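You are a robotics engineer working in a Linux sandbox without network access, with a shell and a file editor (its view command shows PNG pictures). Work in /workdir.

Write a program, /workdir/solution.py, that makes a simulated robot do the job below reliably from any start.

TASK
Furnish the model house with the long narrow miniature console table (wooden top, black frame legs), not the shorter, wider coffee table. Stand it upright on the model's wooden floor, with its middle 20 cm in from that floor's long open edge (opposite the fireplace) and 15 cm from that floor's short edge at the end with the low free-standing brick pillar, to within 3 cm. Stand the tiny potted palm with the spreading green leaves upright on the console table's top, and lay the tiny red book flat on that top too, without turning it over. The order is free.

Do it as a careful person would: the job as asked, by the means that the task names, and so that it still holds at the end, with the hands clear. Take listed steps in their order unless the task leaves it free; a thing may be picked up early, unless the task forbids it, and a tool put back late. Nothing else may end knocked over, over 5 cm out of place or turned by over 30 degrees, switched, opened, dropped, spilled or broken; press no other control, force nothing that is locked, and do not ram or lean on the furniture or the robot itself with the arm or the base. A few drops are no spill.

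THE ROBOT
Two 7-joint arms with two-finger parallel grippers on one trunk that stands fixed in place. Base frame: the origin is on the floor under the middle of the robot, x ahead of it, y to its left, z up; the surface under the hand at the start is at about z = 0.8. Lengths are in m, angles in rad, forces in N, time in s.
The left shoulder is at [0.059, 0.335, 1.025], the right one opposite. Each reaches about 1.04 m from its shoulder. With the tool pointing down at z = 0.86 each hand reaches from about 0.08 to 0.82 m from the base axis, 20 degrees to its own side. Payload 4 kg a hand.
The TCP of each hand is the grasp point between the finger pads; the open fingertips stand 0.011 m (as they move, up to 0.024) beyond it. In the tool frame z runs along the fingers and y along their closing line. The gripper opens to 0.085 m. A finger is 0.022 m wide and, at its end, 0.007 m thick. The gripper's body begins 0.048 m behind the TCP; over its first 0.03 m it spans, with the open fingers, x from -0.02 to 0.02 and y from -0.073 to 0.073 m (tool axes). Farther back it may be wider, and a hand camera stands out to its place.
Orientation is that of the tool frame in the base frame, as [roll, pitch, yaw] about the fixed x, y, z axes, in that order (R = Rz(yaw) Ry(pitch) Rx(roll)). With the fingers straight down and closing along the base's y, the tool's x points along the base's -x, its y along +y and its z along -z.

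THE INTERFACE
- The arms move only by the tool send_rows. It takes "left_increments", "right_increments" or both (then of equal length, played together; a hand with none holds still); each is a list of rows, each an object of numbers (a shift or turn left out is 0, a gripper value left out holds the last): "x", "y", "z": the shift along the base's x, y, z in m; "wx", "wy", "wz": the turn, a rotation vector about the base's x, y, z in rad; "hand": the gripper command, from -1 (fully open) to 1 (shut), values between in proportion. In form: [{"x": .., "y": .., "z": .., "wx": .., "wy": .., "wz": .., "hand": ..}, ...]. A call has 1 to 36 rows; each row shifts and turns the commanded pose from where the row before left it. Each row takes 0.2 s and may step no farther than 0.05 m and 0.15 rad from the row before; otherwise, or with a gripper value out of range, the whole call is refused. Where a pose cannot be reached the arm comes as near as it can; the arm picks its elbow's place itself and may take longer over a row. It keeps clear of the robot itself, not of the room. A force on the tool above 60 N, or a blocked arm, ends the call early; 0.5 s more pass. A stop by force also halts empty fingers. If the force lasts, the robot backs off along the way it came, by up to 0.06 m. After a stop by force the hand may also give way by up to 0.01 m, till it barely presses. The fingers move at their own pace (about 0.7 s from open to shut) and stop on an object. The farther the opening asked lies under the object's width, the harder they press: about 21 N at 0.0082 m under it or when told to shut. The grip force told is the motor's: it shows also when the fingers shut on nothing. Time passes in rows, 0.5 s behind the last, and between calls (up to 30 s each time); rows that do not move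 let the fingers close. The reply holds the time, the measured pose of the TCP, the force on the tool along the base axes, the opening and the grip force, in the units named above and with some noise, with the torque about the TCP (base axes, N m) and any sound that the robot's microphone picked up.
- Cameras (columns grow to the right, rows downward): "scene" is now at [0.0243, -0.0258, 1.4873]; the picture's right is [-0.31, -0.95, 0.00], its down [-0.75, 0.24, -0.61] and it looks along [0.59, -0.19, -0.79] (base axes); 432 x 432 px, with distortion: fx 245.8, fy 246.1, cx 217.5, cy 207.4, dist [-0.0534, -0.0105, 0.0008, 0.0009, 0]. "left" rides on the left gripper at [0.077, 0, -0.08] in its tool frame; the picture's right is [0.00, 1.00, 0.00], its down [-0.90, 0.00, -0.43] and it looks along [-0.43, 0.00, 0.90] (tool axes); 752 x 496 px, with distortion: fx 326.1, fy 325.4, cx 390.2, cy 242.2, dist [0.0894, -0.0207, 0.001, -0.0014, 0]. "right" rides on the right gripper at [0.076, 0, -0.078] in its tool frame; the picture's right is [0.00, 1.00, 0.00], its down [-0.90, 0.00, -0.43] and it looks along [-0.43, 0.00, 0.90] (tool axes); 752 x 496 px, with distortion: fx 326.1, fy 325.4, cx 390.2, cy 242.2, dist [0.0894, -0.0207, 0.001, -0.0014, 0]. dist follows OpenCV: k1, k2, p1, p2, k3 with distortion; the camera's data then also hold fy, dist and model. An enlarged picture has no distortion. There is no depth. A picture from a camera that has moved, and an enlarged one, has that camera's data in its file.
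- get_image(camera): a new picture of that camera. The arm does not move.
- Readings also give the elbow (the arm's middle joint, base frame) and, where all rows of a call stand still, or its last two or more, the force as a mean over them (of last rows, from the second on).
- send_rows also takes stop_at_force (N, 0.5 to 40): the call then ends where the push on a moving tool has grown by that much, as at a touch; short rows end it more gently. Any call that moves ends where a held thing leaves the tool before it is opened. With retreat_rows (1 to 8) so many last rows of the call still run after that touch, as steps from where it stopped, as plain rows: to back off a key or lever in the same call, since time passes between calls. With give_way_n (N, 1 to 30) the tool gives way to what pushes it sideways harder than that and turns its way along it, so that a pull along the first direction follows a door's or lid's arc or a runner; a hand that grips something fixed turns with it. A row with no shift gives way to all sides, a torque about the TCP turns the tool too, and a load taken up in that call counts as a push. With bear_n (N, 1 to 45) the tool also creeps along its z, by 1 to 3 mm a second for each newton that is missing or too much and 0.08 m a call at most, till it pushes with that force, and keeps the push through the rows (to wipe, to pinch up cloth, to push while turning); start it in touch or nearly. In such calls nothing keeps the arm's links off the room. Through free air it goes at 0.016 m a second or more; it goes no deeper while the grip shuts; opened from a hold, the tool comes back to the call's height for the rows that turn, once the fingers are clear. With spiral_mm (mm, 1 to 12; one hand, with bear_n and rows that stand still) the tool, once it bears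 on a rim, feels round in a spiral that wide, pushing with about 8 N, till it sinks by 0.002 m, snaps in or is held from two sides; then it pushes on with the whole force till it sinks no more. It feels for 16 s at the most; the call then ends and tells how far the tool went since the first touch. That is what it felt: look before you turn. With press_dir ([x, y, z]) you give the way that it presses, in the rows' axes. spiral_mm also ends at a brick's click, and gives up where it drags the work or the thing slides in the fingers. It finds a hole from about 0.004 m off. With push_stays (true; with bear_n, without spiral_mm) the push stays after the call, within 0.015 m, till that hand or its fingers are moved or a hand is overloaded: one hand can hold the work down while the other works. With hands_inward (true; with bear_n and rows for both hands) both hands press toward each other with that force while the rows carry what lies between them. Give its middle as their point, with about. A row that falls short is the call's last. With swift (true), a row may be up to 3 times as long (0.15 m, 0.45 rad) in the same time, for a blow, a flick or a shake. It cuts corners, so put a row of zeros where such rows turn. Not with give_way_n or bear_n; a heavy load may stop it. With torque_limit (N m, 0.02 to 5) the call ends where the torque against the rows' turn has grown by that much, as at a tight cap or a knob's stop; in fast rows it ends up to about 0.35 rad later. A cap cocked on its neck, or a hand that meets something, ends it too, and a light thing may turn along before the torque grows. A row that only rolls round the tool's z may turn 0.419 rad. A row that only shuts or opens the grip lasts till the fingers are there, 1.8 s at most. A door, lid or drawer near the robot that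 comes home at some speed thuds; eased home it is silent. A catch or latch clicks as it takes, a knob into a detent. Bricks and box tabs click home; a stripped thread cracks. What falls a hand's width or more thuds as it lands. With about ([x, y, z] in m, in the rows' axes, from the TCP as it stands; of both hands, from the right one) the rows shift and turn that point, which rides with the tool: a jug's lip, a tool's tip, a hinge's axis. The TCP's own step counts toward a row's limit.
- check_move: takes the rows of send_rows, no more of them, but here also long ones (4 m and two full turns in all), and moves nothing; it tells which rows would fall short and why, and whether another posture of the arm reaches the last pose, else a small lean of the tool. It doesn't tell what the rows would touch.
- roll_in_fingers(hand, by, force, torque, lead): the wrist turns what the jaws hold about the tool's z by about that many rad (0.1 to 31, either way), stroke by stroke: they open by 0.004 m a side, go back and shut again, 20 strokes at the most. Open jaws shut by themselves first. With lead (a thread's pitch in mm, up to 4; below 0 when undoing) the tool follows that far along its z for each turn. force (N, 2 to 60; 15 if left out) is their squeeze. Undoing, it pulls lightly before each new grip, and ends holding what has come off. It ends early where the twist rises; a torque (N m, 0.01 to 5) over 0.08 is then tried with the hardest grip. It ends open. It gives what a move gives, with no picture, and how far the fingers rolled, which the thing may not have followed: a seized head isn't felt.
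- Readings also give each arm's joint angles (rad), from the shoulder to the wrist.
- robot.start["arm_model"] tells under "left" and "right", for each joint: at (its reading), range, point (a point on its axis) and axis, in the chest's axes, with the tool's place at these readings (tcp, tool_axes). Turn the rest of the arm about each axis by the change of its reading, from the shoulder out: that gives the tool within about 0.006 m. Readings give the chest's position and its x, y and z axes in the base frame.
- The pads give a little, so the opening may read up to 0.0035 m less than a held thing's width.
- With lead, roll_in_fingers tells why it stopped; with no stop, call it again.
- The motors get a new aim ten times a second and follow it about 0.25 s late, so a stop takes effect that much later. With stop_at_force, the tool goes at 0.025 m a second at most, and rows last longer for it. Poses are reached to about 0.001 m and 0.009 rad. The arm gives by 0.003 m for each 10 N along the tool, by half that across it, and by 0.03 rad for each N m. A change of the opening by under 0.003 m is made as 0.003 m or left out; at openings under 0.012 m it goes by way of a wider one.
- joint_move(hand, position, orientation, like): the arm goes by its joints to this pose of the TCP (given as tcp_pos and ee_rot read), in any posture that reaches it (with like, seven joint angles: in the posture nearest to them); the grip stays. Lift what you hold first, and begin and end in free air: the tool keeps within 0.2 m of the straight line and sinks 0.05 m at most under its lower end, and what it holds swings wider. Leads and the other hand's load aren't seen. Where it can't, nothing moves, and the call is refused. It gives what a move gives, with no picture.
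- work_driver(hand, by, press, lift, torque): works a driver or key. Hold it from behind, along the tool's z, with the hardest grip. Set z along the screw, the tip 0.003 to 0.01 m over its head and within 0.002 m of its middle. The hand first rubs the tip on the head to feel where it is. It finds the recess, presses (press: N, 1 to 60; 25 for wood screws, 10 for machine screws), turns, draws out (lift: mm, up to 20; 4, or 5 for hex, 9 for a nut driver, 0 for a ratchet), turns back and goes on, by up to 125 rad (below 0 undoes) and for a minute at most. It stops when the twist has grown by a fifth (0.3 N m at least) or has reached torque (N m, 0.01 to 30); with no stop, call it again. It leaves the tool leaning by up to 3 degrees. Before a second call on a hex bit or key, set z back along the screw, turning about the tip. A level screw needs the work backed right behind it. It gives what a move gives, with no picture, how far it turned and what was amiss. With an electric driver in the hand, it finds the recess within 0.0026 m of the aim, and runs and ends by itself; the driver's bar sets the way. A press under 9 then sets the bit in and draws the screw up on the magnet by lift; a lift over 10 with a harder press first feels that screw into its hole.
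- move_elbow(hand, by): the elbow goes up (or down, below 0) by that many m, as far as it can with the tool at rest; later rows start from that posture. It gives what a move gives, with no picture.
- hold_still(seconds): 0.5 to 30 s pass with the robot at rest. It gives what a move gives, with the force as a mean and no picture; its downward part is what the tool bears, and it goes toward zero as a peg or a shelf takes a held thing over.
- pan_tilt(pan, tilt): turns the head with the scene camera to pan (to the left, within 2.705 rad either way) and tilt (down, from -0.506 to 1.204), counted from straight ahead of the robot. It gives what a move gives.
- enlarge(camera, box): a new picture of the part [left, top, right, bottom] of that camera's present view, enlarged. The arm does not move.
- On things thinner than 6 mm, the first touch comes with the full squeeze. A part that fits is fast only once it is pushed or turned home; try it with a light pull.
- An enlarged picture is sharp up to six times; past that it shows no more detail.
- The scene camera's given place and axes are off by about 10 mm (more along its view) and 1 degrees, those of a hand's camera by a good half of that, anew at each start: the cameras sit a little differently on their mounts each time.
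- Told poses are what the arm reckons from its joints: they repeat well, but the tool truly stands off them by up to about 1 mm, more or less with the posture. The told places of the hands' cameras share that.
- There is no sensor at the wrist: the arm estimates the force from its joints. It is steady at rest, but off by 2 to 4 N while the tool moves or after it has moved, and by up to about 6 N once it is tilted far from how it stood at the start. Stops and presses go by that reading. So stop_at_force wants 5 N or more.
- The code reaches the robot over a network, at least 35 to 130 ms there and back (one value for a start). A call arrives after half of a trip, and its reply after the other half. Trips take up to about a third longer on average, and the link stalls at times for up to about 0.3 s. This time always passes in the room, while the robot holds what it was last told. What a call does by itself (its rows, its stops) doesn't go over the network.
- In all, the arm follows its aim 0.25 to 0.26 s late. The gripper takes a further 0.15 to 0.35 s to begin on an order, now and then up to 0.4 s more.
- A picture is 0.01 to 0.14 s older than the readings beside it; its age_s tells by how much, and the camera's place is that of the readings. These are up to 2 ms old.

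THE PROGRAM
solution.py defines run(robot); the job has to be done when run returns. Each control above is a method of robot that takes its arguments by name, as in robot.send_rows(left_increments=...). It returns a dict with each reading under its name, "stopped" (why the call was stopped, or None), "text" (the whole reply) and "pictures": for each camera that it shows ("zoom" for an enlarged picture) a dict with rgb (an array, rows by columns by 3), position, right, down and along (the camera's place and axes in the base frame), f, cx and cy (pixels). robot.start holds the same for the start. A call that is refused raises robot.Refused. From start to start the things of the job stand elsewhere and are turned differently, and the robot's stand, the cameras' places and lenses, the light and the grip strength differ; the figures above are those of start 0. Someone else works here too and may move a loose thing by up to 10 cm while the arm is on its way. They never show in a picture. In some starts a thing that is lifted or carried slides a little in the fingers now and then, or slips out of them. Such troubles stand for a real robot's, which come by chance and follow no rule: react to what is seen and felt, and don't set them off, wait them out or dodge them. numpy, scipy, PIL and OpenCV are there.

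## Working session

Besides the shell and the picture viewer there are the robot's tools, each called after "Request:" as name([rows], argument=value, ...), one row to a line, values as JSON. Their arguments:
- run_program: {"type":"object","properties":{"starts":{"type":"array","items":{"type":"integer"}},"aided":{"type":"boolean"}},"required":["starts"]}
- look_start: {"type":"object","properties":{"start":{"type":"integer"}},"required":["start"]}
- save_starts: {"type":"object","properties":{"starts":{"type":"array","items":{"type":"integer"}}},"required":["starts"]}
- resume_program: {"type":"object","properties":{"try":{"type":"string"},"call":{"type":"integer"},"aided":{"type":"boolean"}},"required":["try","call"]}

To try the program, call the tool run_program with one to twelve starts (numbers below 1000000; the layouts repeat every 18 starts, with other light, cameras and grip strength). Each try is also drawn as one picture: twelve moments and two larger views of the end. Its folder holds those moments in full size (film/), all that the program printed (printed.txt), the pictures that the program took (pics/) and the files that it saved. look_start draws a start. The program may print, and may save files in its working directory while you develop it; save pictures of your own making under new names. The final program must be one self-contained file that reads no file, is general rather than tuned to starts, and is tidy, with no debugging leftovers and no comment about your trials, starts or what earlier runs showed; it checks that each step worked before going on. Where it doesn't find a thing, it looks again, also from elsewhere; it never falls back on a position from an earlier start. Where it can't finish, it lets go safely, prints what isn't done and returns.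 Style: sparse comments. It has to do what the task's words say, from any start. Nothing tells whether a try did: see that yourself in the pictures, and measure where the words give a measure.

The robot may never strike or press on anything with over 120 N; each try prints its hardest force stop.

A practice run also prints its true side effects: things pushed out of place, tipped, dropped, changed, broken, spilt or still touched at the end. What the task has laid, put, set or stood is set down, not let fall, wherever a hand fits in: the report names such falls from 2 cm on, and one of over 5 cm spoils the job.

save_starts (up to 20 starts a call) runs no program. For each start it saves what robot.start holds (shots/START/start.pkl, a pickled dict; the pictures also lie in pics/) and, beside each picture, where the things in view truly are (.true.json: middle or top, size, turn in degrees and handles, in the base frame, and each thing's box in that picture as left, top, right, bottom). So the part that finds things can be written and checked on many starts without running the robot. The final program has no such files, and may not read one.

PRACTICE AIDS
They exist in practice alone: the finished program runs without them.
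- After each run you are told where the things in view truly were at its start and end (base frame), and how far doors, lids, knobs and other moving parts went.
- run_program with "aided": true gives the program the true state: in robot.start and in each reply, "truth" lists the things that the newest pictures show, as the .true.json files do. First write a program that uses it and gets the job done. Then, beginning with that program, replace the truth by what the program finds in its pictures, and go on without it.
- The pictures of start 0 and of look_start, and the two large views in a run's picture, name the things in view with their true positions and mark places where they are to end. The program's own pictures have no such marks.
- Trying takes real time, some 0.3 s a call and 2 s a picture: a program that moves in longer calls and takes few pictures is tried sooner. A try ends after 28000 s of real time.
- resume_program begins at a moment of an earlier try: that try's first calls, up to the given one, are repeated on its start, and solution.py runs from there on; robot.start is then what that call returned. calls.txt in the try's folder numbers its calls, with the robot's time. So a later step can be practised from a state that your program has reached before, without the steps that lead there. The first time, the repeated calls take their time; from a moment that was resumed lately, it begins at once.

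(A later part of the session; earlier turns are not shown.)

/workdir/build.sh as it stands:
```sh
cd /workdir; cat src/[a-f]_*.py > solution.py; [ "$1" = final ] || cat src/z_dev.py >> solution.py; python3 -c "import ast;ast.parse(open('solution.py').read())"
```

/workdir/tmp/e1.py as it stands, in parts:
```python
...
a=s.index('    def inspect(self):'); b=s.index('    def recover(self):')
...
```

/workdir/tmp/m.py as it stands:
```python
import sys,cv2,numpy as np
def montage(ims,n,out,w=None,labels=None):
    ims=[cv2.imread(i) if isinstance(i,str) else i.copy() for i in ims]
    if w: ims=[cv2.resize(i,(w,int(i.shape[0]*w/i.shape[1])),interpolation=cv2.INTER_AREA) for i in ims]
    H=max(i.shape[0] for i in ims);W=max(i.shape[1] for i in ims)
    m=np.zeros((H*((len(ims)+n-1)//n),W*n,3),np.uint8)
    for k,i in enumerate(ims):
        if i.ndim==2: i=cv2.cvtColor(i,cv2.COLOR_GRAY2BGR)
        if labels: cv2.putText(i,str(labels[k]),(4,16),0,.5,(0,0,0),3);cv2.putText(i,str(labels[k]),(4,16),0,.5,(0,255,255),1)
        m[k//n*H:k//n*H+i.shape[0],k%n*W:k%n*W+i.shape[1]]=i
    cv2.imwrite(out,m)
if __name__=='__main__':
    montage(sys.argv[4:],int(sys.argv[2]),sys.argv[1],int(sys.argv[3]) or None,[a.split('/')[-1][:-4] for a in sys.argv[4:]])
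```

View /workdir/tmp/b.png

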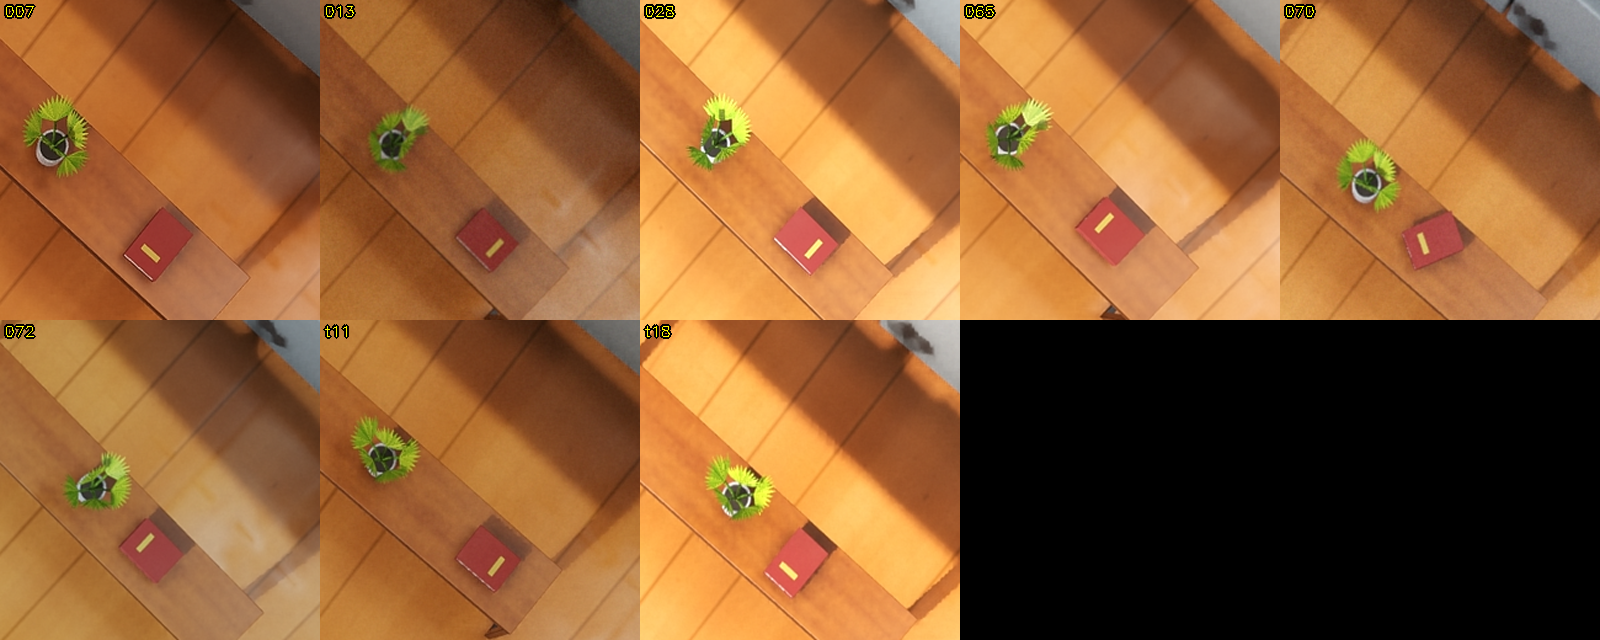

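```bash
cd /workdir; for s in 18 1070 1072; do echo $s; grep -A7 'grasp red' runs/041_start$s/dev.txt | grep -e grasp -e picked -e place -e carried | cut -c1-150 | tail -4; done
```

```text
18
#115 grasp red book [0.4217, 0.1272, 0.8234] [-0.8121, -0.0, 0.0] 0.016 0.026 left 0 rate 13.3
#123 picked red book [0.4225, 0.1276, 0.8244] [-0.81, -0.002, -0.0066] 0.016 33.6 ([0.422, 0.127, 0.802], -47.0, 0)
#123 place [0.4779, -0.1969, 0.8495] 1.57
#126 carried red book [0.4776, -0.1965, 0.8816] [-0.007, -0.002, -0.0056] 0.016 33.6 ([0.477, -0.197, 0.859], -1.0, 0)
1070
#115 grasp red book [0.5705, 0.3261, 0.823] [1.4856, -0.0, 0.0] 0.0199 0.0299 left 0 rate 13.6
#123 picked red book [0.5711, 0.3259, 0.8241] [1.485, -0.0, 0.0004] 0.0195 43.7 ([0.571, 0.324, 0.802], 56.0, 0)
#123 place [0.4283, -0.1495, 0.8483] 1.05
#126 carried red book [0.4295, -0.1498, 0.8796] [0.002, -0.002, 0.0006] 0.0195 43.6 ([0.428, -0.15, 0.857], -29.0, 0)
1072
#115 grasp red book [0.6292, 0.2168, 0.8283] [0.4766, 0.2, 0.0] 0.012 0.022 left 0 rate -0.5
#123 picked red book [0.6292, 0.2165, 0.8276] [0.473, 0.202, 0.0016] 0.0116 22.6 ([0.627, 0.216, 0.804], -63.0, 20)
#123 place [0.4776, -0.1478, 0.8506] 0.0
#126 carried red book [0.4804, -0.1483, 0.8833] [0.0, 0.199, -0.0004] 0.0116 21.5 ([0.478, -0.148, 0.857], -90.0, 21)
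```

```bash
cd /workdir; sh build.sh final; cp solution.py tmp/final_v4.py; wc -l solution.py; awk 'length>120{print FNR}' solution.py; python - <<'E'
import ast,re,collections
s=open('solution.py').read(); t=ast.parse(s)
names=set()
for n in ast.walk(t):
    if isinstance(n,(ast.FunctionDef,ast.ClassDef)): names.add(n.name)
    if isinstance(n,ast.Name) and isinstance(n.ctx,ast.Store): names.add(n.id)
    if isinstance(n,ast.Attribute) and isinstance(n.ctx,ast.Store): names.add(n.attr)
    if isinstance(n,ast.alias): names.add(n.asname or n.name)
print([n for n in names if len(re.findall(r'\b'+n+r'\b',s))<2])
for f in ast.walk(t):
    if isinstance(f,ast.FunctionDef):
        st={n.id for n in ast.walk(f) if isinstance(n,ast.Name) and isinstance(n.ctx,ast.Store)}|{a.arg for a in f.args.args}
        ld={n.id for n in ast.walk(f) if isinstance(n,ast.Name) and isinstance(n.ctx,ast.Load)}
        if st-ld-{'_','self'}: print(f.name,st-ld)
E
grep -n -e '#' -e 'print(' -e 'open(' -e truth -e pickle solution.py
```

```text
1449 solution.py
[]
24:# Places in the house are told as distances from the floor's long open edge and from its short edge.
27:# The brickwork on the fireplace's side, too plain and too tall for the stereo: both ranges and the height.
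38:# Camera x, y and the tool's heading and tilt.
426:# The top differs from the floor by its hue, which shadow and glare hardly change.
554:    # Low wires count for less, since things that stand near often hide them.
734:    # Millimetres: from and to above the tips, behind, ahead, to each side.
872:    # Heading and tilt in the table's cross-section, the tips' place there, and quarter turns left afterwards.
905:    # The book is let go on end and well past upright, so that it tips onto its back.
914:    # Under a fingertip even a veneer is too much for the thin book, so every edge near it counts.
1161:        # Nothing on the open floor is this tall; such points are plank lines taken for one another.
1260:        # A close-up that fails again, where a fresh scan has shown the thing again, is itself at fault.
1335:        # The fingers centre what they hold, so they had best close across the narrow top.
1446:            print("Setback:", setback)
1449:    print("Not done: " + ", ".join(job.undone) if job.undone else "Done.")
```

Request:
run_program(starts=[165,166,167,168,169,170,171,172,173,174,175,176])

```text
start 165: the program ran to its end; ended at 298 s after 164 calls; force stops 0; side effects: none; picture: runs/042_start165/film.png
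truly, at the start (base frame, m): miniature console table middle [0.61, 0.029, 0.818], turned 92.0 degrees; model right room floor top [0.485, -0.1, 0.812], turned 90.0 degrees; miniature potted palm middle [0.424, 0.078, 0.811], turned -79.0 degrees; miniature console top top [0.61, 0.029, 0.837], turned 92.0 degrees; miniature book middle [0.598, 0.068, 0.802], turned -146.0 degrees; miniature floor lamp middle [0.545, 0.2, 0.841], turned 90.0 degrees; miniature box tree middle [0.353, -0.263, 0.928], turned 90.0 degrees; miniature armchair middle [0.47, 0.145, 0.818], turned 170.0 degrees; miniature coffee table middle [0.59, 0.115, 0.81], turned 87.0 degrees; miniature armchair middle [0.475, 0.065, 0.818], turned -175.0 degrees; miniature vase middle [0.615, 0.17, 0.808], turned 90.0 degrees; miniature fruit bowl middle [0.615, 0.205, 0.804], turned 90.0 degrees; floor veneer strip middle [0.43, 0.225, 0.801], turned -180.0 degrees; floor veneer strip middle [0.43, 0.257, 0.801], turned -178.0 degrees; soft dusting brush middle [0.575, 0.296, 0.805], turned 179.0 degrees; miniature book middle [0.664, 0.187, 0.802], turned 100.0 degrees
truly, at the end (base frame, m): miniature console table middle [0.499, -0.15, 0.831], turned 90.0 degrees; model right room floor top [0.485, -0.1, 0.812], turned 90.0 degrees; miniature potted palm middle [0.504, -0.151, 0.86], turned -76.0 degrees; miniature console top top [0.499, -0.15, 0.849], turned 90.0 degrees; miniature book middle [0.463, -0.149, 0.851], turned -90.0 degrees; miniature armchair middle [0.475, 0.065, 0.818], turned -175.0 degrees; miniature rug middle [0.326, 0.088, 0.801], its own corners [[0.396, 0.034, 0.801], [0.396, 0.132, 0.801], [0.258, 0.14, 0.801], [0.257, 0.042, 0.801]], 100% lying open; miniature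 armchair middle [0.47, 0.145, 0.818], turned 170.0 degrees; miniature grey sofa middle [0.507, -0.255, 0.832], turned 94.0 degrees; miniature coffee table middle [0.59, 0.115, 0.81], turned 87.0 degrees; miniature floor lamp middle [0.545, 0.2, 0.841], turned 90.0 degrees; model house middle [0.5, -0.36, 1.006], turned 90.0 degrees; floor veneer strip middle [0.43, 0.225, 0.801], turned -180.0 degrees; keep box lid middle [0.294, 0.25, 0.858], turned to -0.0 degrees (shut 0.0, open 105.0); miniature vase middle [0.615, 0.17, 0.808], turned 90.0 degrees; miniature cushion middle [0.718, 0.042, 0.804], turned 102.0 degrees
truly, parts that move: keep box lid turns from 0 (shut) to 105 (open) degrees: -0 at the start, -0 to -0 on the way, -0 at the end; miniature lamp switch slides from 0 (shut) to 4 (open) mm: 0 at the start, 0 to 0 on the way, 0 at the end
Setback: the console table is no longer where it was seen
Done.

start 166: the program ran to its end; ended at 272 s after 137 calls; force stops 0; side effects: none; picture: runs/042_start166/film.png
truly, at the start (base frame, m): miniature console table middle [0.56, 0.0, 0.818], turned 92.0 degrees; model right room floor top [0.435, -0.15, 0.812], turned 90.0 degrees; miniature potted palm middle [0.453, 0.195, 0.811], turned -157.0 degrees; miniature console top top [0.56, 0.0, 0.837], turned 92.0 degrees; miniature book middle [0.499, 0.293, 0.802], turned 137.0 degrees; miniature floor lamp middle [0.495, 0.15, 0.841], turned 90.0 degrees; soft dusting brush middle [0.525, 0.246, 0.805], turned 179.0 degrees; resin armchair print middle [0.415, 0.311, 0.822], turned -180.0 degrees; miniature grey sofa middle [0.457, -0.305, 0.832], turned 94.0 degrees; miniature lamp switch middle [0.507, 0.148, 0.803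], slid to 0.0 (shut 0.0, open 0.004); steel drip tray middle [0.415, 0.346, 0.806], turned 90.0 degrees; floor veneer strip middle [0.38, 0.207, 0.801], turned -178.0 degrees; miniature armchair middle [0.425, 0.015, 0.818], turned -175.0 degrees; miniature fruit bowl middle [0.565, 0.155, 0.804], turned 90.0 degrees; resin footstool print middle [0.415, 0.386, 0.815], turned -180.0 degrees; floor veneer strip middle [0.38, 0.175, 0.801], turned -180.0 degrees
truly, at the end (base frame, m): miniature console table middle [0.45, -0.197, 0.831], turned 89.0 degrees; model right room floor top [0.435, -0.15, 0.812], turned 90.0 degrees; miniature potted palm middle [0.455, -0.199, 0.86], turned -85.0 degrees; miniature console top top [0.45, -0.197, 0.849], turned 89.0 degrees; miniature book middle [0.416, -0.198, 0.851], turned 89.0 degrees; miniature armchair middle [0.425, 0.015, 0.818], turned -175.0 degrees; miniature armchair middle [0.42, 0.095, 0.818], turned 170.0 degrees; miniature coffee table middle [0.54, 0.065, 0.81], turned 87.0 degrees; miniature rug middle [0.276, 0.038, 0.801], its own corners [[0.346, -0.016, 0.801], [0.346, 0.082, 0.801], [0.208, 0.09, 0.801], [0.207, -0.008, 0.801]], 100% lying open; miniature grey sofa middle [0.457, -0.305, 0.832], turned 94.0 degrees; miniature floor lamp middle [0.495, 0.15, 0.841], turned 90.0 degrees; miniature vase middle [0.565, 0.12, 0.808], turned 90.0 degrees; miniature cushion middle [0.668, -0.008, 0.804], turned 102.0 degrees; floor veneer strip middle [0.38, 0.175, 0.801], turned -180.0 degrees; model house middle [0.45, -0.41, 1.006], turned 90.0 degrees; miniature fruit bowl middle [0.565, 0.155, 0.804], turned 90.0 degrees
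truly, parts that move: miniature lamp switch slides from 0 (shut) to 4 (open) mm: 0 at the start, 0 to 0 on the way, 0 at the end; keep box lid turns from 0 (shut) to 105 (open) degrees: -0 at the start, -0 to -0 on the way, -0 at the end; curing box door turns from 0 (shut) to 115 (open) degrees: 0 at the start, 0 to 0 on the way, 0 at the end
Done.

start 167: the program ran to its end; ended at 386 s after 199 calls; force stops 0; side effects: none; picture: runs/042_start167/film.png
truly, at the start (base frame, m): miniature console table middle [0.579, 0.095, 0.818], turned 92.0 degrees; model right room floor top [0.435, -0.05, 0.812], turned 90.0 degrees; miniature potted palm middle [0.504, 0.302, 0.811], turned 149.0 degrees; miniature console top top [0.579, 0.095, 0.837], turned 92.0 degrees; miniature book middle [0.593, 0.305, 0.802], turned 45.0 degrees; miniature box tree middle [0.303, -0.213, 0.928], turned 90.0 degrees; resin armchair print middle [0.415, 0.411, 0.822], turned -180.0 degrees; soft dusting brush middle [0.525, 0.346, 0.805], turned 179.0 degrees; resin footstool print middle [0.415, 0.486, 0.815], turned -180.0 degrees; steel drip tray middle [0.415, 0.446, 0.806], turned 90.0 degrees; miniature floor lamp middle [0.495, 0.25, 0.841], turned 90.0 degrees; plywood floor panel middle [0.535, 0.49, 0.804], turned 91.0 degrees; grey paint pot lid middle [0.505, 0.6, 0.853], turned 90.0 degrees; floor veneer strip middle [0.38, 0.307, 0.801], turned -178.0 degrees; miniature armchair middle [0.425, 0.115, 0.818], turned -175.0 degrees; curing box door middle [0.39, 0.646, 0.952], turned to 0.0 degrees (shut 0.0, open 115.0)
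truly, at the end (base frame, m): miniature console table middle [0.449, -0.097, 0.831], turned 90.0 degrees; model right room floor top [0.435, -0.05, 0.812], turned 90.0 degrees; miniature potted palm middle [0.453, -0.096, 0.86], turned -155.0 degrees; miniature console top top [0.449, -0.097, 0.849], turned 90.0 degrees; miniature book middle [0.414, -0.097, 0.851], turned 46.0 degrees; miniature armchair middle [0.425, 0.115, 0.818], turned -175.0 degrees; miniature coffee table middle [0.54, 0.165, 0.81], turned 87.0 degrees; miniature armchair middle [0.42, 0.195, 0.818], turned 170.0 degrees; miniature grey sofa middle [0.456, -0.205, 0.832], turned 94.0 degrees; miniature rug middle [0.276, 0.138, 0.801], its own corners [[0.346, 0.083, 0.801], [0.347, 0.182, 0.801], [0.208, 0.19, 0.801], [0.207, 0.092, 0.801]], 100% lying open; miniature floor lamp middle [0.495, 0.25, 0.841], turned 90.0 degrees; miniature cushion middle [0.668, 0.092, 0.804], turned 102.0 degrees; miniature vase middle [0.565, 0.22, 0.808], turned 90.0 degrees; model house middle [0.45, -0.31, 1.006], turned 90.0 degrees; floor veneer strip middle [0.38, 0.275, 0.801], turned -180.0 degrees; miniature fruit bowl middle [0.565, 0.255, 0.804], turned 90.0 degrees
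truly, parts that move: curing box door turns from 0 (shut) to 115 (open) degrees: 0 at the start, 0 to 0 on the way, 0 at the end; miniature lamp switch slides from 0 (shut) to 4 (open) mm: 0 at the start, 0 to 0 on the way, 0 at the end; keep box lid turns from 0 (shut) to 105 (open) degrees: -0 at the start, -0 to -0 on the way, -0 at the end
Setback: the fingers missed the red book
Setback: the red book slipped out
Done.

start 168: the program ran to its end; ended at 323 s after 169 calls; force stops 0; side effects: none; picture: runs/042_start168/film.png
truly, at the start (base frame, m): miniature console table middle [0.531, 0.056, 0.818], turned 92.0 degrees; model right room floor top [0.435, -0.1, 0.812], turned 90.0 degrees; miniature potted palm middle [0.53, 0.164, 0.811], turned -67.0 degrees; miniature console top top [0.531, 0.056, 0.837], turned 92.0 degrees; miniature book middle [0.447, 0.232, 0.802], turned -103.0 degrees; resin armchair print middle [0.415, 0.361, 0.822], turned -180.0 degrees; miniature floor lamp middle [0.495, 0.2, 0.841], turned 90.0 degrees; soft dusting brush middle [0.525, 0.296, 0.805], turned 179.0 degrees; floor veneer strip middle [0.38, 0.257, 0.801], turned -178.0 degrees; steel drip tray middle [0.415, 0.396, 0.806], turned 90.0 degrees; floor veneer strip middle [0.38, 0.225, 0.801], turned -180.0 degrees; resin footstool print middle [0.415, 0.436, 0.815], turned -180.0 degrees; miniature armchair middle [0.42, 0.145, 0.818], turned 170.0 degrees; keep box lid middle [0.244, 0.25, 0.858], turned to -0.0 degrees (shut 0.0, open 105.0); miniature fruit bowl middle [0.565, 0.205, 0.804], turned 90.0 degrees; plywood floor panel middle [0.535, 0.44, 0.804], turned 91.0 degrees
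truly, at the end (base frame, m): miniature console table middle [0.45, -0.148, 0.831], turned 0.0 degrees; model right room floor top [0.435, -0.1, 0.812], turned 90.0 degrees; miniature potted palm middle [0.456, -0.151, 0.86], turned 126.0 degrees; miniature console top top [0.45, -0.148, 0.849], turned 0.0 degrees; miniature book middle [0.45, -0.112, 0.851], turned -180.0 degrees; miniature armchair middle [0.425, 0.065, 0.818], turned -175.0 degrees; miniature armchair middle [0.42, 0.145, 0.818], turned 170.0 degrees; miniature rug middle [0.276, 0.088, 0.801], its own corners [[0.346, 0.033, 0.801], [0.347, 0.132, 0.801], [0.208, 0.14, 0.801], [0.207, 0.042, 0.801]], 100% lying open; miniature grey sofa middle [0.456, -0.255, 0.832], turned 94.0 degrees; miniature coffee table middle [0.54, 0.115, 0.81], turned 87.0 degrees; miniature floor lamp middle [0.495, 0.2, 0.841], turned 90.0 degrees; model house middle [0.45, -0.36, 1.006], turned 90.0 degrees; floor veneer strip middle [0.38, 0.225, 0.801], turned -180.0 degrees; miniature vase middle [0.565, 0.17, 0.808], turned 90.0 degrees; keep box lid middle [0.244, 0.25, 0.858], turned to -0.0 degrees (shut 0.0, open 105.0); miniature cushion middle [0.668, 0.042, 0.804], turned 102.0 degrees
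truly, parts that move: keep box lid turns from 0 (shut) to 105 (open) degrees: -0 at the start, -0 to -0 on the way, -0 at the end; miniature lamp switch slides from 0 (shut) to 4 (open) mm: 0 at the start, 0 to 0 on the way, 0 at the end
Setback: the console table is no longer where it was seen
Done.

start 169: the program ran to its end; ended at 258 s after 136 calls; force stops 0; side effects: none; picture: runs/042_start169/film.png
truly, at the start (base frame, m): miniature console table middle [0.629, 0.084, 0.818], turned 92.0 degrees; model right room floor top [0.485, -0.05, 0.812], turned 90.0 degrees; miniature potted palm middle [0.536, 0.212, 0.811], turned -107.0 degrees; miniature console top top [0.629, 0.084, 0.837], turned 92.0 degrees; miniature book middle [0.591, 0.121, 0.802], turned 39.0 degrees; miniature grey sofa middle [0.506, -0.205, 0.832], turned 94.0 degrees; model house middle [0.5, -0.31, 1.006], turned 90.0 degrees; miniature log middle [0.363, -0.22, 0.844], turned 90.0 degrees; miniature log middle [0.361, -0.228, 0.847], turned 90.0 degrees; miniature log middle [0.363, -0.234, 0.835], turned 90.0 degrees; miniature log middle [0.36, -0.215, 0.834], turned 90.0 degrees; miniature log middle [0.363, -0.227, 0.834], turned 90.0 degrees; miniature log middle [0.361, -0.24, 0.834], turned 90.0 degrees; keep box lid middle [0.294, 0.3, 0.858], turned to -0.0 degrees (shut 0.0, open 105.0); miniature floor lamp middle [0.545, 0.25, 0.841], turned 90.0 degrees; floor veneer strip middle [0.43, 0.307, 0.801], turned -178.0 degrees
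truly, at the end (base frame, m): miniature console table middle [0.5, -0.098, 0.831], turned 90.0 degrees; model right room floor top [0.485, -0.05, 0.812], turned 90.0 degrees; miniature potted palm middle [0.519, -0.097, 0.86], turned -154.0 degrees; miniature console top top [0.5, -0.098, 0.849], turned 90.0 degrees; miniature book middle [0.475, -0.098, 0.851], turned 134.0 degrees; miniature armchair middle [0.475, 0.115, 0.818], turned -175.0 degrees; miniature armchair middle [0.47, 0.195, 0.818], turned 170.0 degrees; miniature rug middle [0.326, 0.138, 0.801], its own corners [[0.396, 0.083, 0.801], [0.397, 0.182, 0.801], [0.258, 0.19, 0.801], [0.257, 0.092, 0.801]], 100% lying open; miniature coffee table middle [0.59, 0.165, 0.81], turned 87.0 degrees; miniature grey sofa middle [0.506, -0.205, 0.832], turned 94.0 degrees; miniature floor lamp middle [0.545, 0.25, 0.841], turned 90.0 degrees; miniature vase middle [0.615, 0.22, 0.808], turned 90.0 degrees; model house middle [0.5, -0.31, 1.006], turned 90.0 degrees; floor veneer strip middle [0.43, 0.275, 0.801], turned -180.0 degrees; keep box lid middle [0.294, 0.3, 0.858], turned to -0.0 degrees (shut 0.0, open 105.0); miniature fruit bowl middle [0.615, 0.255, 0.804], turned 90.0 degrees
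truly, parts that move: keep box lid turns from 0 (shut) to 105 (open) degrees: -0 at the start, -0 to -0 on the way, -0 at the end; miniature lamp switch slides from 0 (shut) to 4 (open) mm: 0 at the start, 0 to 0 on the way, 0 at the end
Done.

start 170: the program ran to its end; ended at 647 s after 353 calls; force stops 0; side effects: none; picture: runs/042_start170/film.png
truly, at the start (base frame, m): miniature console table middle [0.571, 0.043, 0.818], turned 92.0 degrees; model right room floor top [0.435, -0.1, 0.812], turned 90.0 degrees; miniature potted palm middle [0.474, 0.243, 0.811], turned -49.0 degrees; miniature console top top [0.571, 0.043, 0.837], turned 92.0 degrees; miniature book middle [0.508, 0.338, 0.802], turned 52.0 degrees; curing box door middle [0.39, 0.596, 0.952], turned to 0.0 degrees (shut 0.0, open 115.0); miniature armchair middle [0.425, 0.065, 0.818], turned -175.0 degrees; grey paint pot lid middle [0.505, 0.55, 0.853], turned 90.0 degrees; resin armchair print middle [0.415, 0.361, 0.822], turned -180.0 degrees; resin footstool print middle [0.415, 0.436, 0.815], turned -180.0 degrees; plywood floor panel middle [0.535, 0.44, 0.804], turned 91.0 degrees; steel drip tray middle [0.415, 0.396, 0.806], turned 90.0 degrees; soft dusting brush middle [0.525, 0.296, 0.805], turned 179.0 degrees; grey paint pot middle [0.505, 0.55, 0.828], turned 90.0 degrees; miniature rug middle [0.276, 0.088, 0.801], its own corners [[0.346, 0.033, 0.801], [0.347, 0.132, 0.801], [0.208, 0.14, 0.801], [0.207, 0.042, 0.801]], 100% lying open; miniature armchair middle [0.42, 0.145, 0.818], turned 170.0 degrees
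truly, at the end (base frame, m): miniature console table middle [0.448, -0.147, 0.831], turned 90.0 degrees; model right room floor top [0.435, -0.1, 0.812], turned 90.0 degrees; miniature potted palm middle [0.453, -0.147, 0.86], turned 107.0 degrees; miniature console top top [0.448, -0.147, 0.849], turned 90.0 degrees; miniature book middle [0.412, -0.147, 0.851], turned 30.0 degrees; miniature armchair middle [0.425, 0.065, 0.818], turned -175.0 degrees; miniature rug middle [0.276, 0.088, 0.801], its own corners [[0.346, 0.033, 0.801], [0.347, 0.132, 0.801], [0.208, 0.14, 0.801], [0.207, 0.042, 0.801]], 100% lying open; miniature armchair middle [0.42, 0.145, 0.818], turned 170.0 degrees; miniature grey sofa middle [0.456, -0.255, 0.832], turned 94.0 degrees; miniature coffee table middle [0.54, 0.115, 0.81], turned 87.0 degrees; miniature floor lamp middle [0.495, 0.2, 0.841], turned 90.0 degrees; model house middle [0.45, -0.36, 1.006], turned 90.0 degrees; floor veneer strip middle [0.38, 0.225, 0.801], turned -180.0 degrees; keep box lid middle [0.244, 0.25, 0.858], turned to -0.0 degrees (shut 0.0, open 105.0); miniature vase middle [0.565, 0.17, 0.808], turned 90.0 degrees; floor veneer strip middle [0.38, 0.257, 0.801], turned -178.0 degrees
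truly, parts that move: curing box door turns from 0 (shut) to 115 (open) degrees: 0 at the start, 0 to 0 on the way, 0 at the end; miniature lamp switch slides from 0 (shut) to 4 (open) mm: 0 at the start, 0 to 0 on the way, 0 at the end; keep box lid turns from 0 (shut) to 105 (open) degrees: -0 at the start, -0 to -0 on the way, -0 at the end
Setback: the red book is no longer where it was seen
Setback: the red book slipped out
Setback: the red book slipped out
Setback: the red book slipped out
Done.

start 171: the program ran to its end; ended at 360 s after 194 calls; force stops 0; side effects: none; picture: runs/042_start171/film.png
truly, at the start (base frame, m): miniature console table middle [0.56, 0.05, 0.818], turned 92.0 degrees; model right room floor top [0.435, -0.1, 0.812], turned 90.0 degrees; miniature potted palm middle [0.49, 0.254, 0.811], turned -70.0 degrees; miniature console top top [0.56, 0.05, 0.837], turned 92.0 degrees; miniature book middle [0.647, 0.189, 0.802], turned -86.0 degrees; miniature grey sofa middle [0.456, -0.255, 0.832], turned 94.0 degrees; miniature floor lamp middle [0.495, 0.2, 0.841], turned 90.0 degrees; keep box lid middle [0.244, 0.25, 0.858], turned to -0.0 degrees (shut 0.0, open 105.0); miniature armchair middle [0.42, 0.145, 0.818], turned 170.0 degrees; floor veneer strip middle [0.38, 0.225, 0.801], turned -180.0 degrees; miniature armchair middle [0.425, 0.065, 0.818], turned -175.0 degrees; floor veneer strip middle [0.38, 0.257, 0.801], turned -178.0 degrees; miniature log middle [0.313, -0.27, 0.844], turned 90.0 degrees; resin armchair print middle [0.415, 0.361, 0.822], turned -180.0 degrees; miniature log middle [0.311, -0.278, 0.847], turned 90.0 degrees; miniature log middle [0.31, -0.265, 0.834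], turned 90.0 degrees
truly, at the end (base frame, m): miniature console table middle [0.442, -0.147, 0.831], turned -90.0 degrees; model right room floor top [0.435, -0.1, 0.812], turned 90.0 degrees; miniature potted palm middle [0.448, -0.147, 0.86], turned 23.0 degrees; miniature console top top [0.442, -0.147, 0.849], turned -90.0 degrees; miniature book middle [0.408, -0.147, 0.851], turned -90.0 degrees; miniature armchair middle [0.425, 0.065, 0.818], turned -175.0 degrees; miniature coffee table middle [0.54, 0.115, 0.81], turned 87.0 degrees; miniature armchair middle [0.42, 0.145, 0.818], turned 170.0 degrees; miniature grey sofa middle [0.456, -0.255, 0.832], turned 94.0 degrees; miniature rug middle [0.276, 0.088, 0.801], its own corners [[0.346, 0.033, 0.801], [0.347, 0.132, 0.801], [0.208, 0.14, 0.801], [0.207, 0.042, 0.801]], 100% lying open; miniature floor lamp middle [0.495, 0.2, 0.841], turned 90.0 degrees; miniature cushion middle [0.668, 0.042, 0.804], turned 102.0 degrees; miniature vase middle [0.565, 0.17, 0.808], turned 90.0 degrees; model house middle [0.45, -0.36, 1.006], turned 90.0 degrees; miniature fruit bowl middle [0.565, 0.205, 0.804], turned 90.0 degrees; floor veneer strip middle [0.38, 0.225, 0.801], turned -180.0 degrees
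truly, parts that move: keep box lid turns from 0 (shut) to 105 (open) degrees: -0 at the start, -0 to -0 on the way, -0 at the end; miniature lamp switch slides from 0 (shut) to 4 (open) mm: 0 at the start, 0 to 0 on the way, 0 at the end
Setback: the hand did not get there: stopped in row 9 (left hand): the force on the tool changed by as much as was asked; the commanded pose now lies on the row's line, as far along as the tool got
Setback: the red book slipped out
Done.

start 172: the program ran to its end; ended at 259 s after 137 calls; force stops 0; side effects: none; picture: runs/042_start172/film.png
truly, at the start (base frame, m): miniature console table middle [0.581, 0.063, 0.818], turned 92.0 degrees; model right room floor top [0.485, -0.1, 0.812], turned 90.0 degrees; miniature potted palm middle [0.641, 0.248, 0.811], turned 46.0 degrees; miniature console top top [0.581, 0.063, 0.837], turned 92.0 degrees; miniature book middle [0.588, 0.253, 0.802], turned -72.0 degrees; miniature box tree middle [0.353, -0.263, 0.928], turned 90.0 degrees; resin armchair print middle [0.465, 0.361, 0.822], turned -180.0 degrees; keep box lid middle [0.294, 0.25, 0.858], turned to -0.0 degrees (shut 0.0, open 105.0); miniature grey sofa middle [0.507, -0.255, 0.832], turned 94.0 degrees; curing box door middle [0.439, 0.596, 0.952], turned to 0.0 degrees (shut 0.0, open 115.0); resin footstool print middle [0.465, 0.436, 0.815], turned -180.0 degrees; steel drip tray middle [0.465, 0.396, 0.806], turned 90.0 degrees; floor veneer strip middle [0.43, 0.257, 0.801], turned -178.0 degrees; miniature armchair middle [0.475, 0.065, 0.818], turned -175.0 degrees; floor veneer strip middle [0.43, 0.225, 0.801], turned -180.0 degrees; sanding block middle [0.29, 0.385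, 0.815], turned -180.0 degrees
truly, at the end (base frame, m): miniature console table middle [0.498, -0.147, 0.831], turned 90.0 degrees; model right room floor top [0.485, -0.1, 0.812], turned 90.0 degrees; miniature potted palm middle [0.503, -0.145, 0.86], turned 98.0 degrees; miniature console top top [0.498, -0.147, 0.849], turned 90.0 degrees; miniature book middle [0.473, -0.146, 0.851], turned -90.0 degrees; miniature armchair middle [0.475, 0.065, 0.818], turned -175.0 degrees; miniature armchair middle [0.47, 0.145, 0.818], turned 170.0 degrees; miniature coffee table middle [0.59, 0.115, 0.81], turned 87.0 degrees; miniature rug middle [0.326, 0.088, 0.801], its own corners [[0.396, 0.034, 0.801], [0.396, 0.132, 0.801], [0.258, 0.14, 0.801], [0.257, 0.042, 0.801]], 100% lying open; miniature grey sofa middle [0.507, -0.255, 0.832], turned 94.0 degrees; miniature floor lamp middle [0.545, 0.2, 0.841], turned 90.0 degrees; miniature vase middle [0.615, 0.17, 0.808], turned 90.0 degrees; floor veneer strip middle [0.43, 0.225, 0.801], turned -180.0 degrees; model house middle [0.5, -0.36, 1.006], turned 90.0 degrees; miniature cushion middle [0.718, 0.042, 0.804], turned 102.0 degrees; miniature fruit bowl middle [0.615, 0.205, 0.804], turned 90.0 degrees
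truly, parts that move: keep box lid turns from 0 (shut) to 105 (open) degrees: -0 at the start, -0 to -0 on the way, -0 at the end; curing box door turns from 0 (shut) to 115 (open) degrees: 0 at the start, 0 to 0 on the way, 0 at the end; miniature lamp switch slides from 0 (shut) to 4 (open) mm: 0 at the start, 0 to 0 on the way, 0 at the end
Done.

start 173: the program ran to its end; ended at 259 s after 136 calls; force stops 0; side effects: none; picture: runs/042_start173/film.png
truly, at the start (base frame, m): miniature console table middle [0.529, 0.032, 0.818], turned 92.0 degrees; model right room floor top [0.435, -0.1, 0.812], turned 90.0 degrees; miniature potted palm middle [0.617, 0.134, 0.811], turned -120.0 degrees; miniature console top top [0.529, 0.032, 0.837], turned 92.0 degrees; miniature book middle [0.449, 0.225, 0.802], turned 119.0 degrees; miniature floor lamp middle [0.495, 0.2, 0.841], turned 90.0 degrees; miniature grey sofa middle [0.456, -0.255, 0.832], turned 94.0 degrees; miniature lamp switch middle [0.508, 0.198, 0.803], slid to 0.0 (shut 0.0, open 0.004); soft dusting brush middle [0.525, 0.296, 0.805], turned 179.0 degrees; miniature fruit bowl middle [0.565, 0.205, 0.804], turned 90.0 degrees; miniature armchair middle [0.42, 0.145, 0.818], turned 170.0 degrees; miniature vase middle [0.565, 0.17, 0.808], turned 90.0 degrees; miniature coffee table middle [0.54, 0.115, 0.81], turned 87.0 degrees; resin armchair print middle [0.415, 0.361, 0.822], turned -180.0 degrees; floor veneer strip middle [0.38, 0.225, 0.801], turned -180.0 degrees; floor veneer strip middle [0.38, 0.257, 0.801], turned -178.0 degrees
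truly, at the end (base frame, m): miniature console table middle [0.45, -0.149, 0.831], turned 90.0 degrees; model right room floor top [0.435, -0.1, 0.812], turned 90.0 degrees; miniature potted palm middle [0.453, -0.153, 0.86], turned -86.0 degrees; miniature console top top [0.45, -0.149, 0.849], turned 90.0 degrees; miniature book middle [0.416, -0.149, 0.851], turned 90.0 degrees; miniature armchair middle [0.425, 0.065, 0.818], turned -175.0 degrees; miniature armchair middle [0.42, 0.145, 0.818], turned 170.0 degrees; miniature coffee table middle [0.54, 0.115, 0.81], turned 87.0 degrees; miniature rug middle [0.276, 0.088, 0.801], its own corners [[0.346, 0.033, 0.801], [0.347, 0.132, 0.801], [0.208, 0.14, 0.801], [0.207, 0.042, 0.801]], 100% lying open; miniature grey sofa middle [0.456, -0.255, 0.832], turned 94.0 degrees; miniature floor lamp middle [0.495, 0.2, 0.841], turned 90.0 degrees; miniature vase middle [0.565, 0.17, 0.808], turned 90.0 degrees; miniature cushion middle [0.668, 0.042, 0.804], turned 102.0 degrees; floor veneer strip middle [0.38, 0.225, 0.801], turned -180.0 degrees; model house middle [0.45, -0.36, 1.006], turned 90.0 degrees; miniature fruit bowl middle [0.565, 0.205, 0.804], turned 90.0 degrees
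truly, parts that move: miniature lamp switch slides from 0 (shut) to 4 (open) mm: 0 at the start, 0 to 0 on the way, 0 at the end; keep box lid turns from 0 (shut) to 105 (open) degrees: -0 at the start, -0 to -0 on the way, -0 at the end
Done.

start 174: the program ran to its end; ended at 391 s after 211 calls; force stops 0; side effects: none; picture: runs/042_start174/film.png
truly, at the start (base frame, m): miniature console table middle [0.557, 0.085, 0.818], turned 92.0 degrees; model right room floor top [0.435, -0.05, 0.812], turned 90.0 degrees; miniature potted palm middle [0.706, 0.18, 0.811], turned -168.0 degrees; miniature console top top [0.557, 0.085, 0.837], turned 92.0 degrees; miniature book middle [0.394, 0.253, 0.802], turned -104.0 degrees; miniature grey sofa middle [0.456, -0.205, 0.832], turned 94.0 degrees; soft dusting brush middle [0.525, 0.346, 0.805], turned 179.0 degrees; resin armchair print middle [0.415, 0.411, 0.822], turned -180.0 degrees; miniature log middle [0.313, -0.22, 0.844], turned 90.0 degrees; miniature floor lamp middle [0.495, 0.25, 0.841], turned 90.0 degrees; miniature log middle [0.311, -0.228, 0.847], turned 90.0 degrees; plywood floor panel middle [0.535, 0.49, 0.804], turned 91.0 degrees; miniature log middle [0.31, -0.215, 0.834], turned 90.0 degrees; model house middle [0.45, -0.31, 1.006], turned 90.0 degrees; miniature log middle [0.31, -0.235, 0.844], turned 90.0 degrees; miniature log middle [0.313, -0.227, 0.834], turned 90.0 degrees
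truly, at the end (base frame, m): miniature console table middle [0.45, -0.099, 0.831], turned 90.0 degrees; model right room floor top [0.435, -0.05, 0.812], turned 90.0 degrees; miniature potted palm middle [0.455, -0.098, 0.86], turned -83.0 degrees; miniature console top top [0.45, -0.099, 0.849], turned 90.0 degrees; miniature book middle [0.41, -0.099, 0.851], turned -1.0 degrees; miniature armchair middle [0.425, 0.115, 0.818], turned -175.0 degrees; miniature rug middle [0.276, 0.138, 0.801], its own corners [[0.346, 0.083, 0.801], [0.347, 0.182, 0.801], [0.208, 0.19, 0.801], [0.207, 0.092, 0.801]], 100% lying open; miniature armchair middle [0.42, 0.195, 0.818], turned 170.0 degrees; miniature grey sofa middle [0.456, -0.205, 0.832], turned 94.0 degrees; miniature coffee table middle [0.54, 0.165, 0.81], turned 87.0 degrees; miniature floor lamp middle [0.495, 0.25, 0.841], turned 90.0 degrees; model house middle [0.45, -0.31, 1.006], turned 90.0 degrees; floor veneer strip middle [0.38, 0.275, 0.801], turned -180.0 degrees; keep box lid middle [0.244, 0.3, 0.858], turned to -0.0 degrees (shut 0.0, open 105.0); miniature vase middle [0.565, 0.22, 0.808], turned 90.0 degrees; floor veneer strip middle [0.38, 0.307, 0.801], turned -178.0 degrees
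truly, parts that move: miniature lamp switch slides from 0 (shut) to 4 (open) mm: 0 at the start, 0 to 0 on the way, 0 at the end; keep box lid turns from 0 (shut) to 105 (open) degrees: -0 at the start, -0 to -0 on the way, -0 at the end
Setback: the console table is no longer where it was seen
Done.

start 175: the program ran to its end; ended at 306 s after 166 calls; force stops 0; side effects: none; picture: runs/042_start175/film.png
truly, at the start (base frame, m): miniature console table middle [0.588, 0.039, 0.818], turned 92.0 degrees; model right room floor top [0.485, -0.1, 0.812], turned 90.0 degrees; miniature potted palm middle [0.7, 0.093, 0.811], turned 161.0 degrees; miniature console top top [0.588, 0.039, 0.837], turned 92.0 degrees; miniature book middle [0.585, 0.22, 0.802], turned 97.0 degrees; miniature grey sofa middle [0.507, -0.255, 0.832], turned 94.0 degrees; model house middle [0.5, -0.36, 1.006], turned 90.0 degrees; miniature log middle [0.363, -0.27, 0.844], turned 90.0 degrees; miniature log middle [0.362, -0.278, 0.847], turned 90.0 degrees; miniature log middle [0.361, -0.285, 0.844], turned 90.0 degrees; miniature log middle [0.361, -0.265, 0.834], turned 90.0 degrees; miniature log middle [0.363, -0.284, 0.835], turned 90.0 degrees; miniature log middle [0.364, -0.277, 0.834], turned 90.0 degrees; miniature log middle [0.362, -0.29, 0.834], turned 90.0 degrees; resin armchair print middle [0.465, 0.361, 0.822], turned -180.0 degrees; miniature floor lamp middle [0.545, 0.2, 0.841], turned 90.0 degrees
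truly, at the end (base frame, m): miniature console table middle [0.5, -0.148, 0.831], turned 90.0 degrees; model right room floor top [0.485, -0.1, 0.812], turned 90.0 degrees; miniature potted palm middle [0.506, -0.147, 0.86], turned 117.0 degrees; miniature console top top [0.5, -0.148, 0.849], turned 90.0 degrees; miniature book middle [0.466, -0.148, 0.851], turned 90.0 degrees; miniature armchair middle [0.475, 0.065, 0.818], turned -175.0 degrees; miniature rug middle [0.326, 0.088, 0.801], its own corners [[0.396, 0.034, 0.801], [0.396, 0.132, 0.801], [0.258, 0.14, 0.801], [0.257, 0.042, 0.801]], 100% lying open; miniature armchair middle [0.47, 0.145, 0.818], turned 170.0 degrees; miniature grey sofa middle [0.507, -0.255, 0.832], turned 94.0 degrees; miniature coffee table middle [0.59, 0.115, 0.81], turned 87.0 degrees; miniature floor lamp middle [0.545, 0.2, 0.841], turned 90.0 degrees; model house middle [0.5, -0.36, 1.006], turned 90.0 degrees; floor veneer strip middle [0.43, 0.225, 0.801], turned -180.0 degrees; keep box lid middle [0.294, 0.25, 0.858], turned to -0.0 degrees (shut 0.0, open 105.0); miniature vase middle [0.615, 0.17, 0.808], turned 90.0 degrees; floor veneer strip middle [0.43, 0.257, 0.801], turned -178.0 degrees
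truly, parts that move: keep box lid turns from 0 (shut) to 105 (open) degrees: -0 at the start, -0 to -0 on the way, -0 at the end; miniature lamp switch slides from 0 (shut) to 4 (open) mm: 0 at the start, 0 to 0 on the way, 0 at the end
Setback: the console table is no longer where it was seen
Done.

start 176: the program ran to its end; ended at 462 s after 251 calls; force stops 0; side effects: none; picture: runs/042_start176/film.png
truly, at the start (base frame, m): miniature console table middle [0.595, -0.02, 0.818], turned 92.0 degrees; model right room floor top [0.485, -0.15, 0.812], turned 90.0 degrees; miniature potted palm middle [0.699, 0.128, 0.811], turned 124.0 degrees; miniature console top top [0.595, -0.02, 0.837], turned 92.0 degrees; miniature book middle [0.557, 0.019, 0.802], turned -38.0 degrees; miniature floor lamp middle [0.545, 0.15, 0.841], turned 90.0 degrees; miniature box tree middle [0.353, -0.313, 0.928], turned 90.0 degrees; soft dusting brush middle [0.575, 0.246, 0.805], turned 179.0 degrees; resin armchair print middle [0.465, 0.311, 0.822], turned -180.0 degrees; floor veneer strip middle [0.43, 0.207, 0.801], turned -178.0 degrees; miniature armchair middle [0.47, 0.095, 0.818], turned 170.0 degrees; floor veneer strip middle [0.43, 0.175, 0.801], turned -180.0 degrees; miniature fruit bowl middle [0.615, 0.155, 0.804], turned 90.0 degrees; miniature vase middle [0.615, 0.12, 0.808], turned 90.0 degrees; miniature coffee table middle [0.59, 0.065, 0.81], turned 87.0 degrees; keep box lid middle [0.294, 0.2, 0.858], turned to -0.0 degrees (shut 0.0, open 105.0)
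truly, at the end (base frame, m): miniature console table middle [0.497, -0.203, 0.831], turned -90.0 degrees; model right room floor top [0.485, -0.15, 0.812], turned 90.0 degrees; miniature potted palm middle [0.502, -0.201, 0.86], turned 108.0 degrees; miniature console top top [0.497, -0.203, 0.849], turned -90.0 degrees; miniature book middle [0.461, -0.202, 0.851], turned -90.0 degrees; miniature armchair middle [0.475, 0.015, 0.818], turned -175.0 degrees; miniature grey sofa middle [0.507, -0.305, 0.832], turned 94.0 degrees; miniature coffee table middle [0.59, 0.065, 0.81], turned 87.0 degrees; miniature armchair middle [0.47, 0.095, 0.818], turned 170.0 degrees; miniature rug middle [0.326, 0.038, 0.801], its own corners [[0.396, -0.016, 0.801], [0.396, 0.082, 0.801], [0.258, 0.09, 0.801], [0.257, -0.008, 0.801]], 100% lying open; miniature floor lamp middle [0.545, 0.15, 0.841], turned 90.0 degrees; miniature cushion middle [0.718, -0.008, 0.804], turned 102.0 degrees; miniature vase middle [0.615, 0.12, 0.808], turned 90.0 degrees; model house middle [0.5, -0.41, 1.006], turned 90.0 degrees; floor veneer strip middle [0.43, 0.175, 0.801], turned -180.0 degrees; miniature fruit bowl middle [0.615, 0.155, 0.804], turned 90.0 degrees
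truly, parts that move: keep box lid turns from 0 (shut) to 105 (open) degrees: -0 at the start, -0 to -0 on the way, -0 at the end; miniature lamp switch slides from 0 (shut) to 4 (open) mm: 0 at the start, 0 to 0 on the way, 0 at the end; curing box door turns from 0 (shut) to 115 (open) degrees: 0 at the start, 0 to 0 on the way, 0 at the end
Setback: the console table is no longer where it was seen
Setback: the looks at the console table disagree
Done.
```

```bash
cd /workdir/tmp; cat fin.py; python fin.py 042
```

```text
import sys,glob,os,json,re,cv2,numpy as np
from m import montage
ims=[];lab=[]
for d in sorted(glob.glob(f'/workdir/runs/{sys.argv[1]}_start*')):
    fs=sorted(glob.glob(d+'/pics/*_zoom.png'),key=lambda s:int(os.path.basename(s).split('_')[0]))
    im=cv2.imread(fs[-1]); h,w=im.shape[:2]
    l=np.log(cv2.GaussianBlur(im,(0,0),1.5).astype(float)+12); s=l[...,2]-2*l[...,1]+l[...,0]
    v,u=np.unravel_index(cv2.GaussianBlur(s,(0,0),5).argmax(),s.shape)
    u=int(np.clip(u,130,w-130)); v=int(np.clip(v-60,130,h-130))
    ims.append(cv2.resize(im[v-130:v+130,u-130:u+130],(320,320),interpolation=cv2.INTER_CUBIC)); lab.append(d[-3:])
montage(ims,5,'b.png',None,lab)
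```

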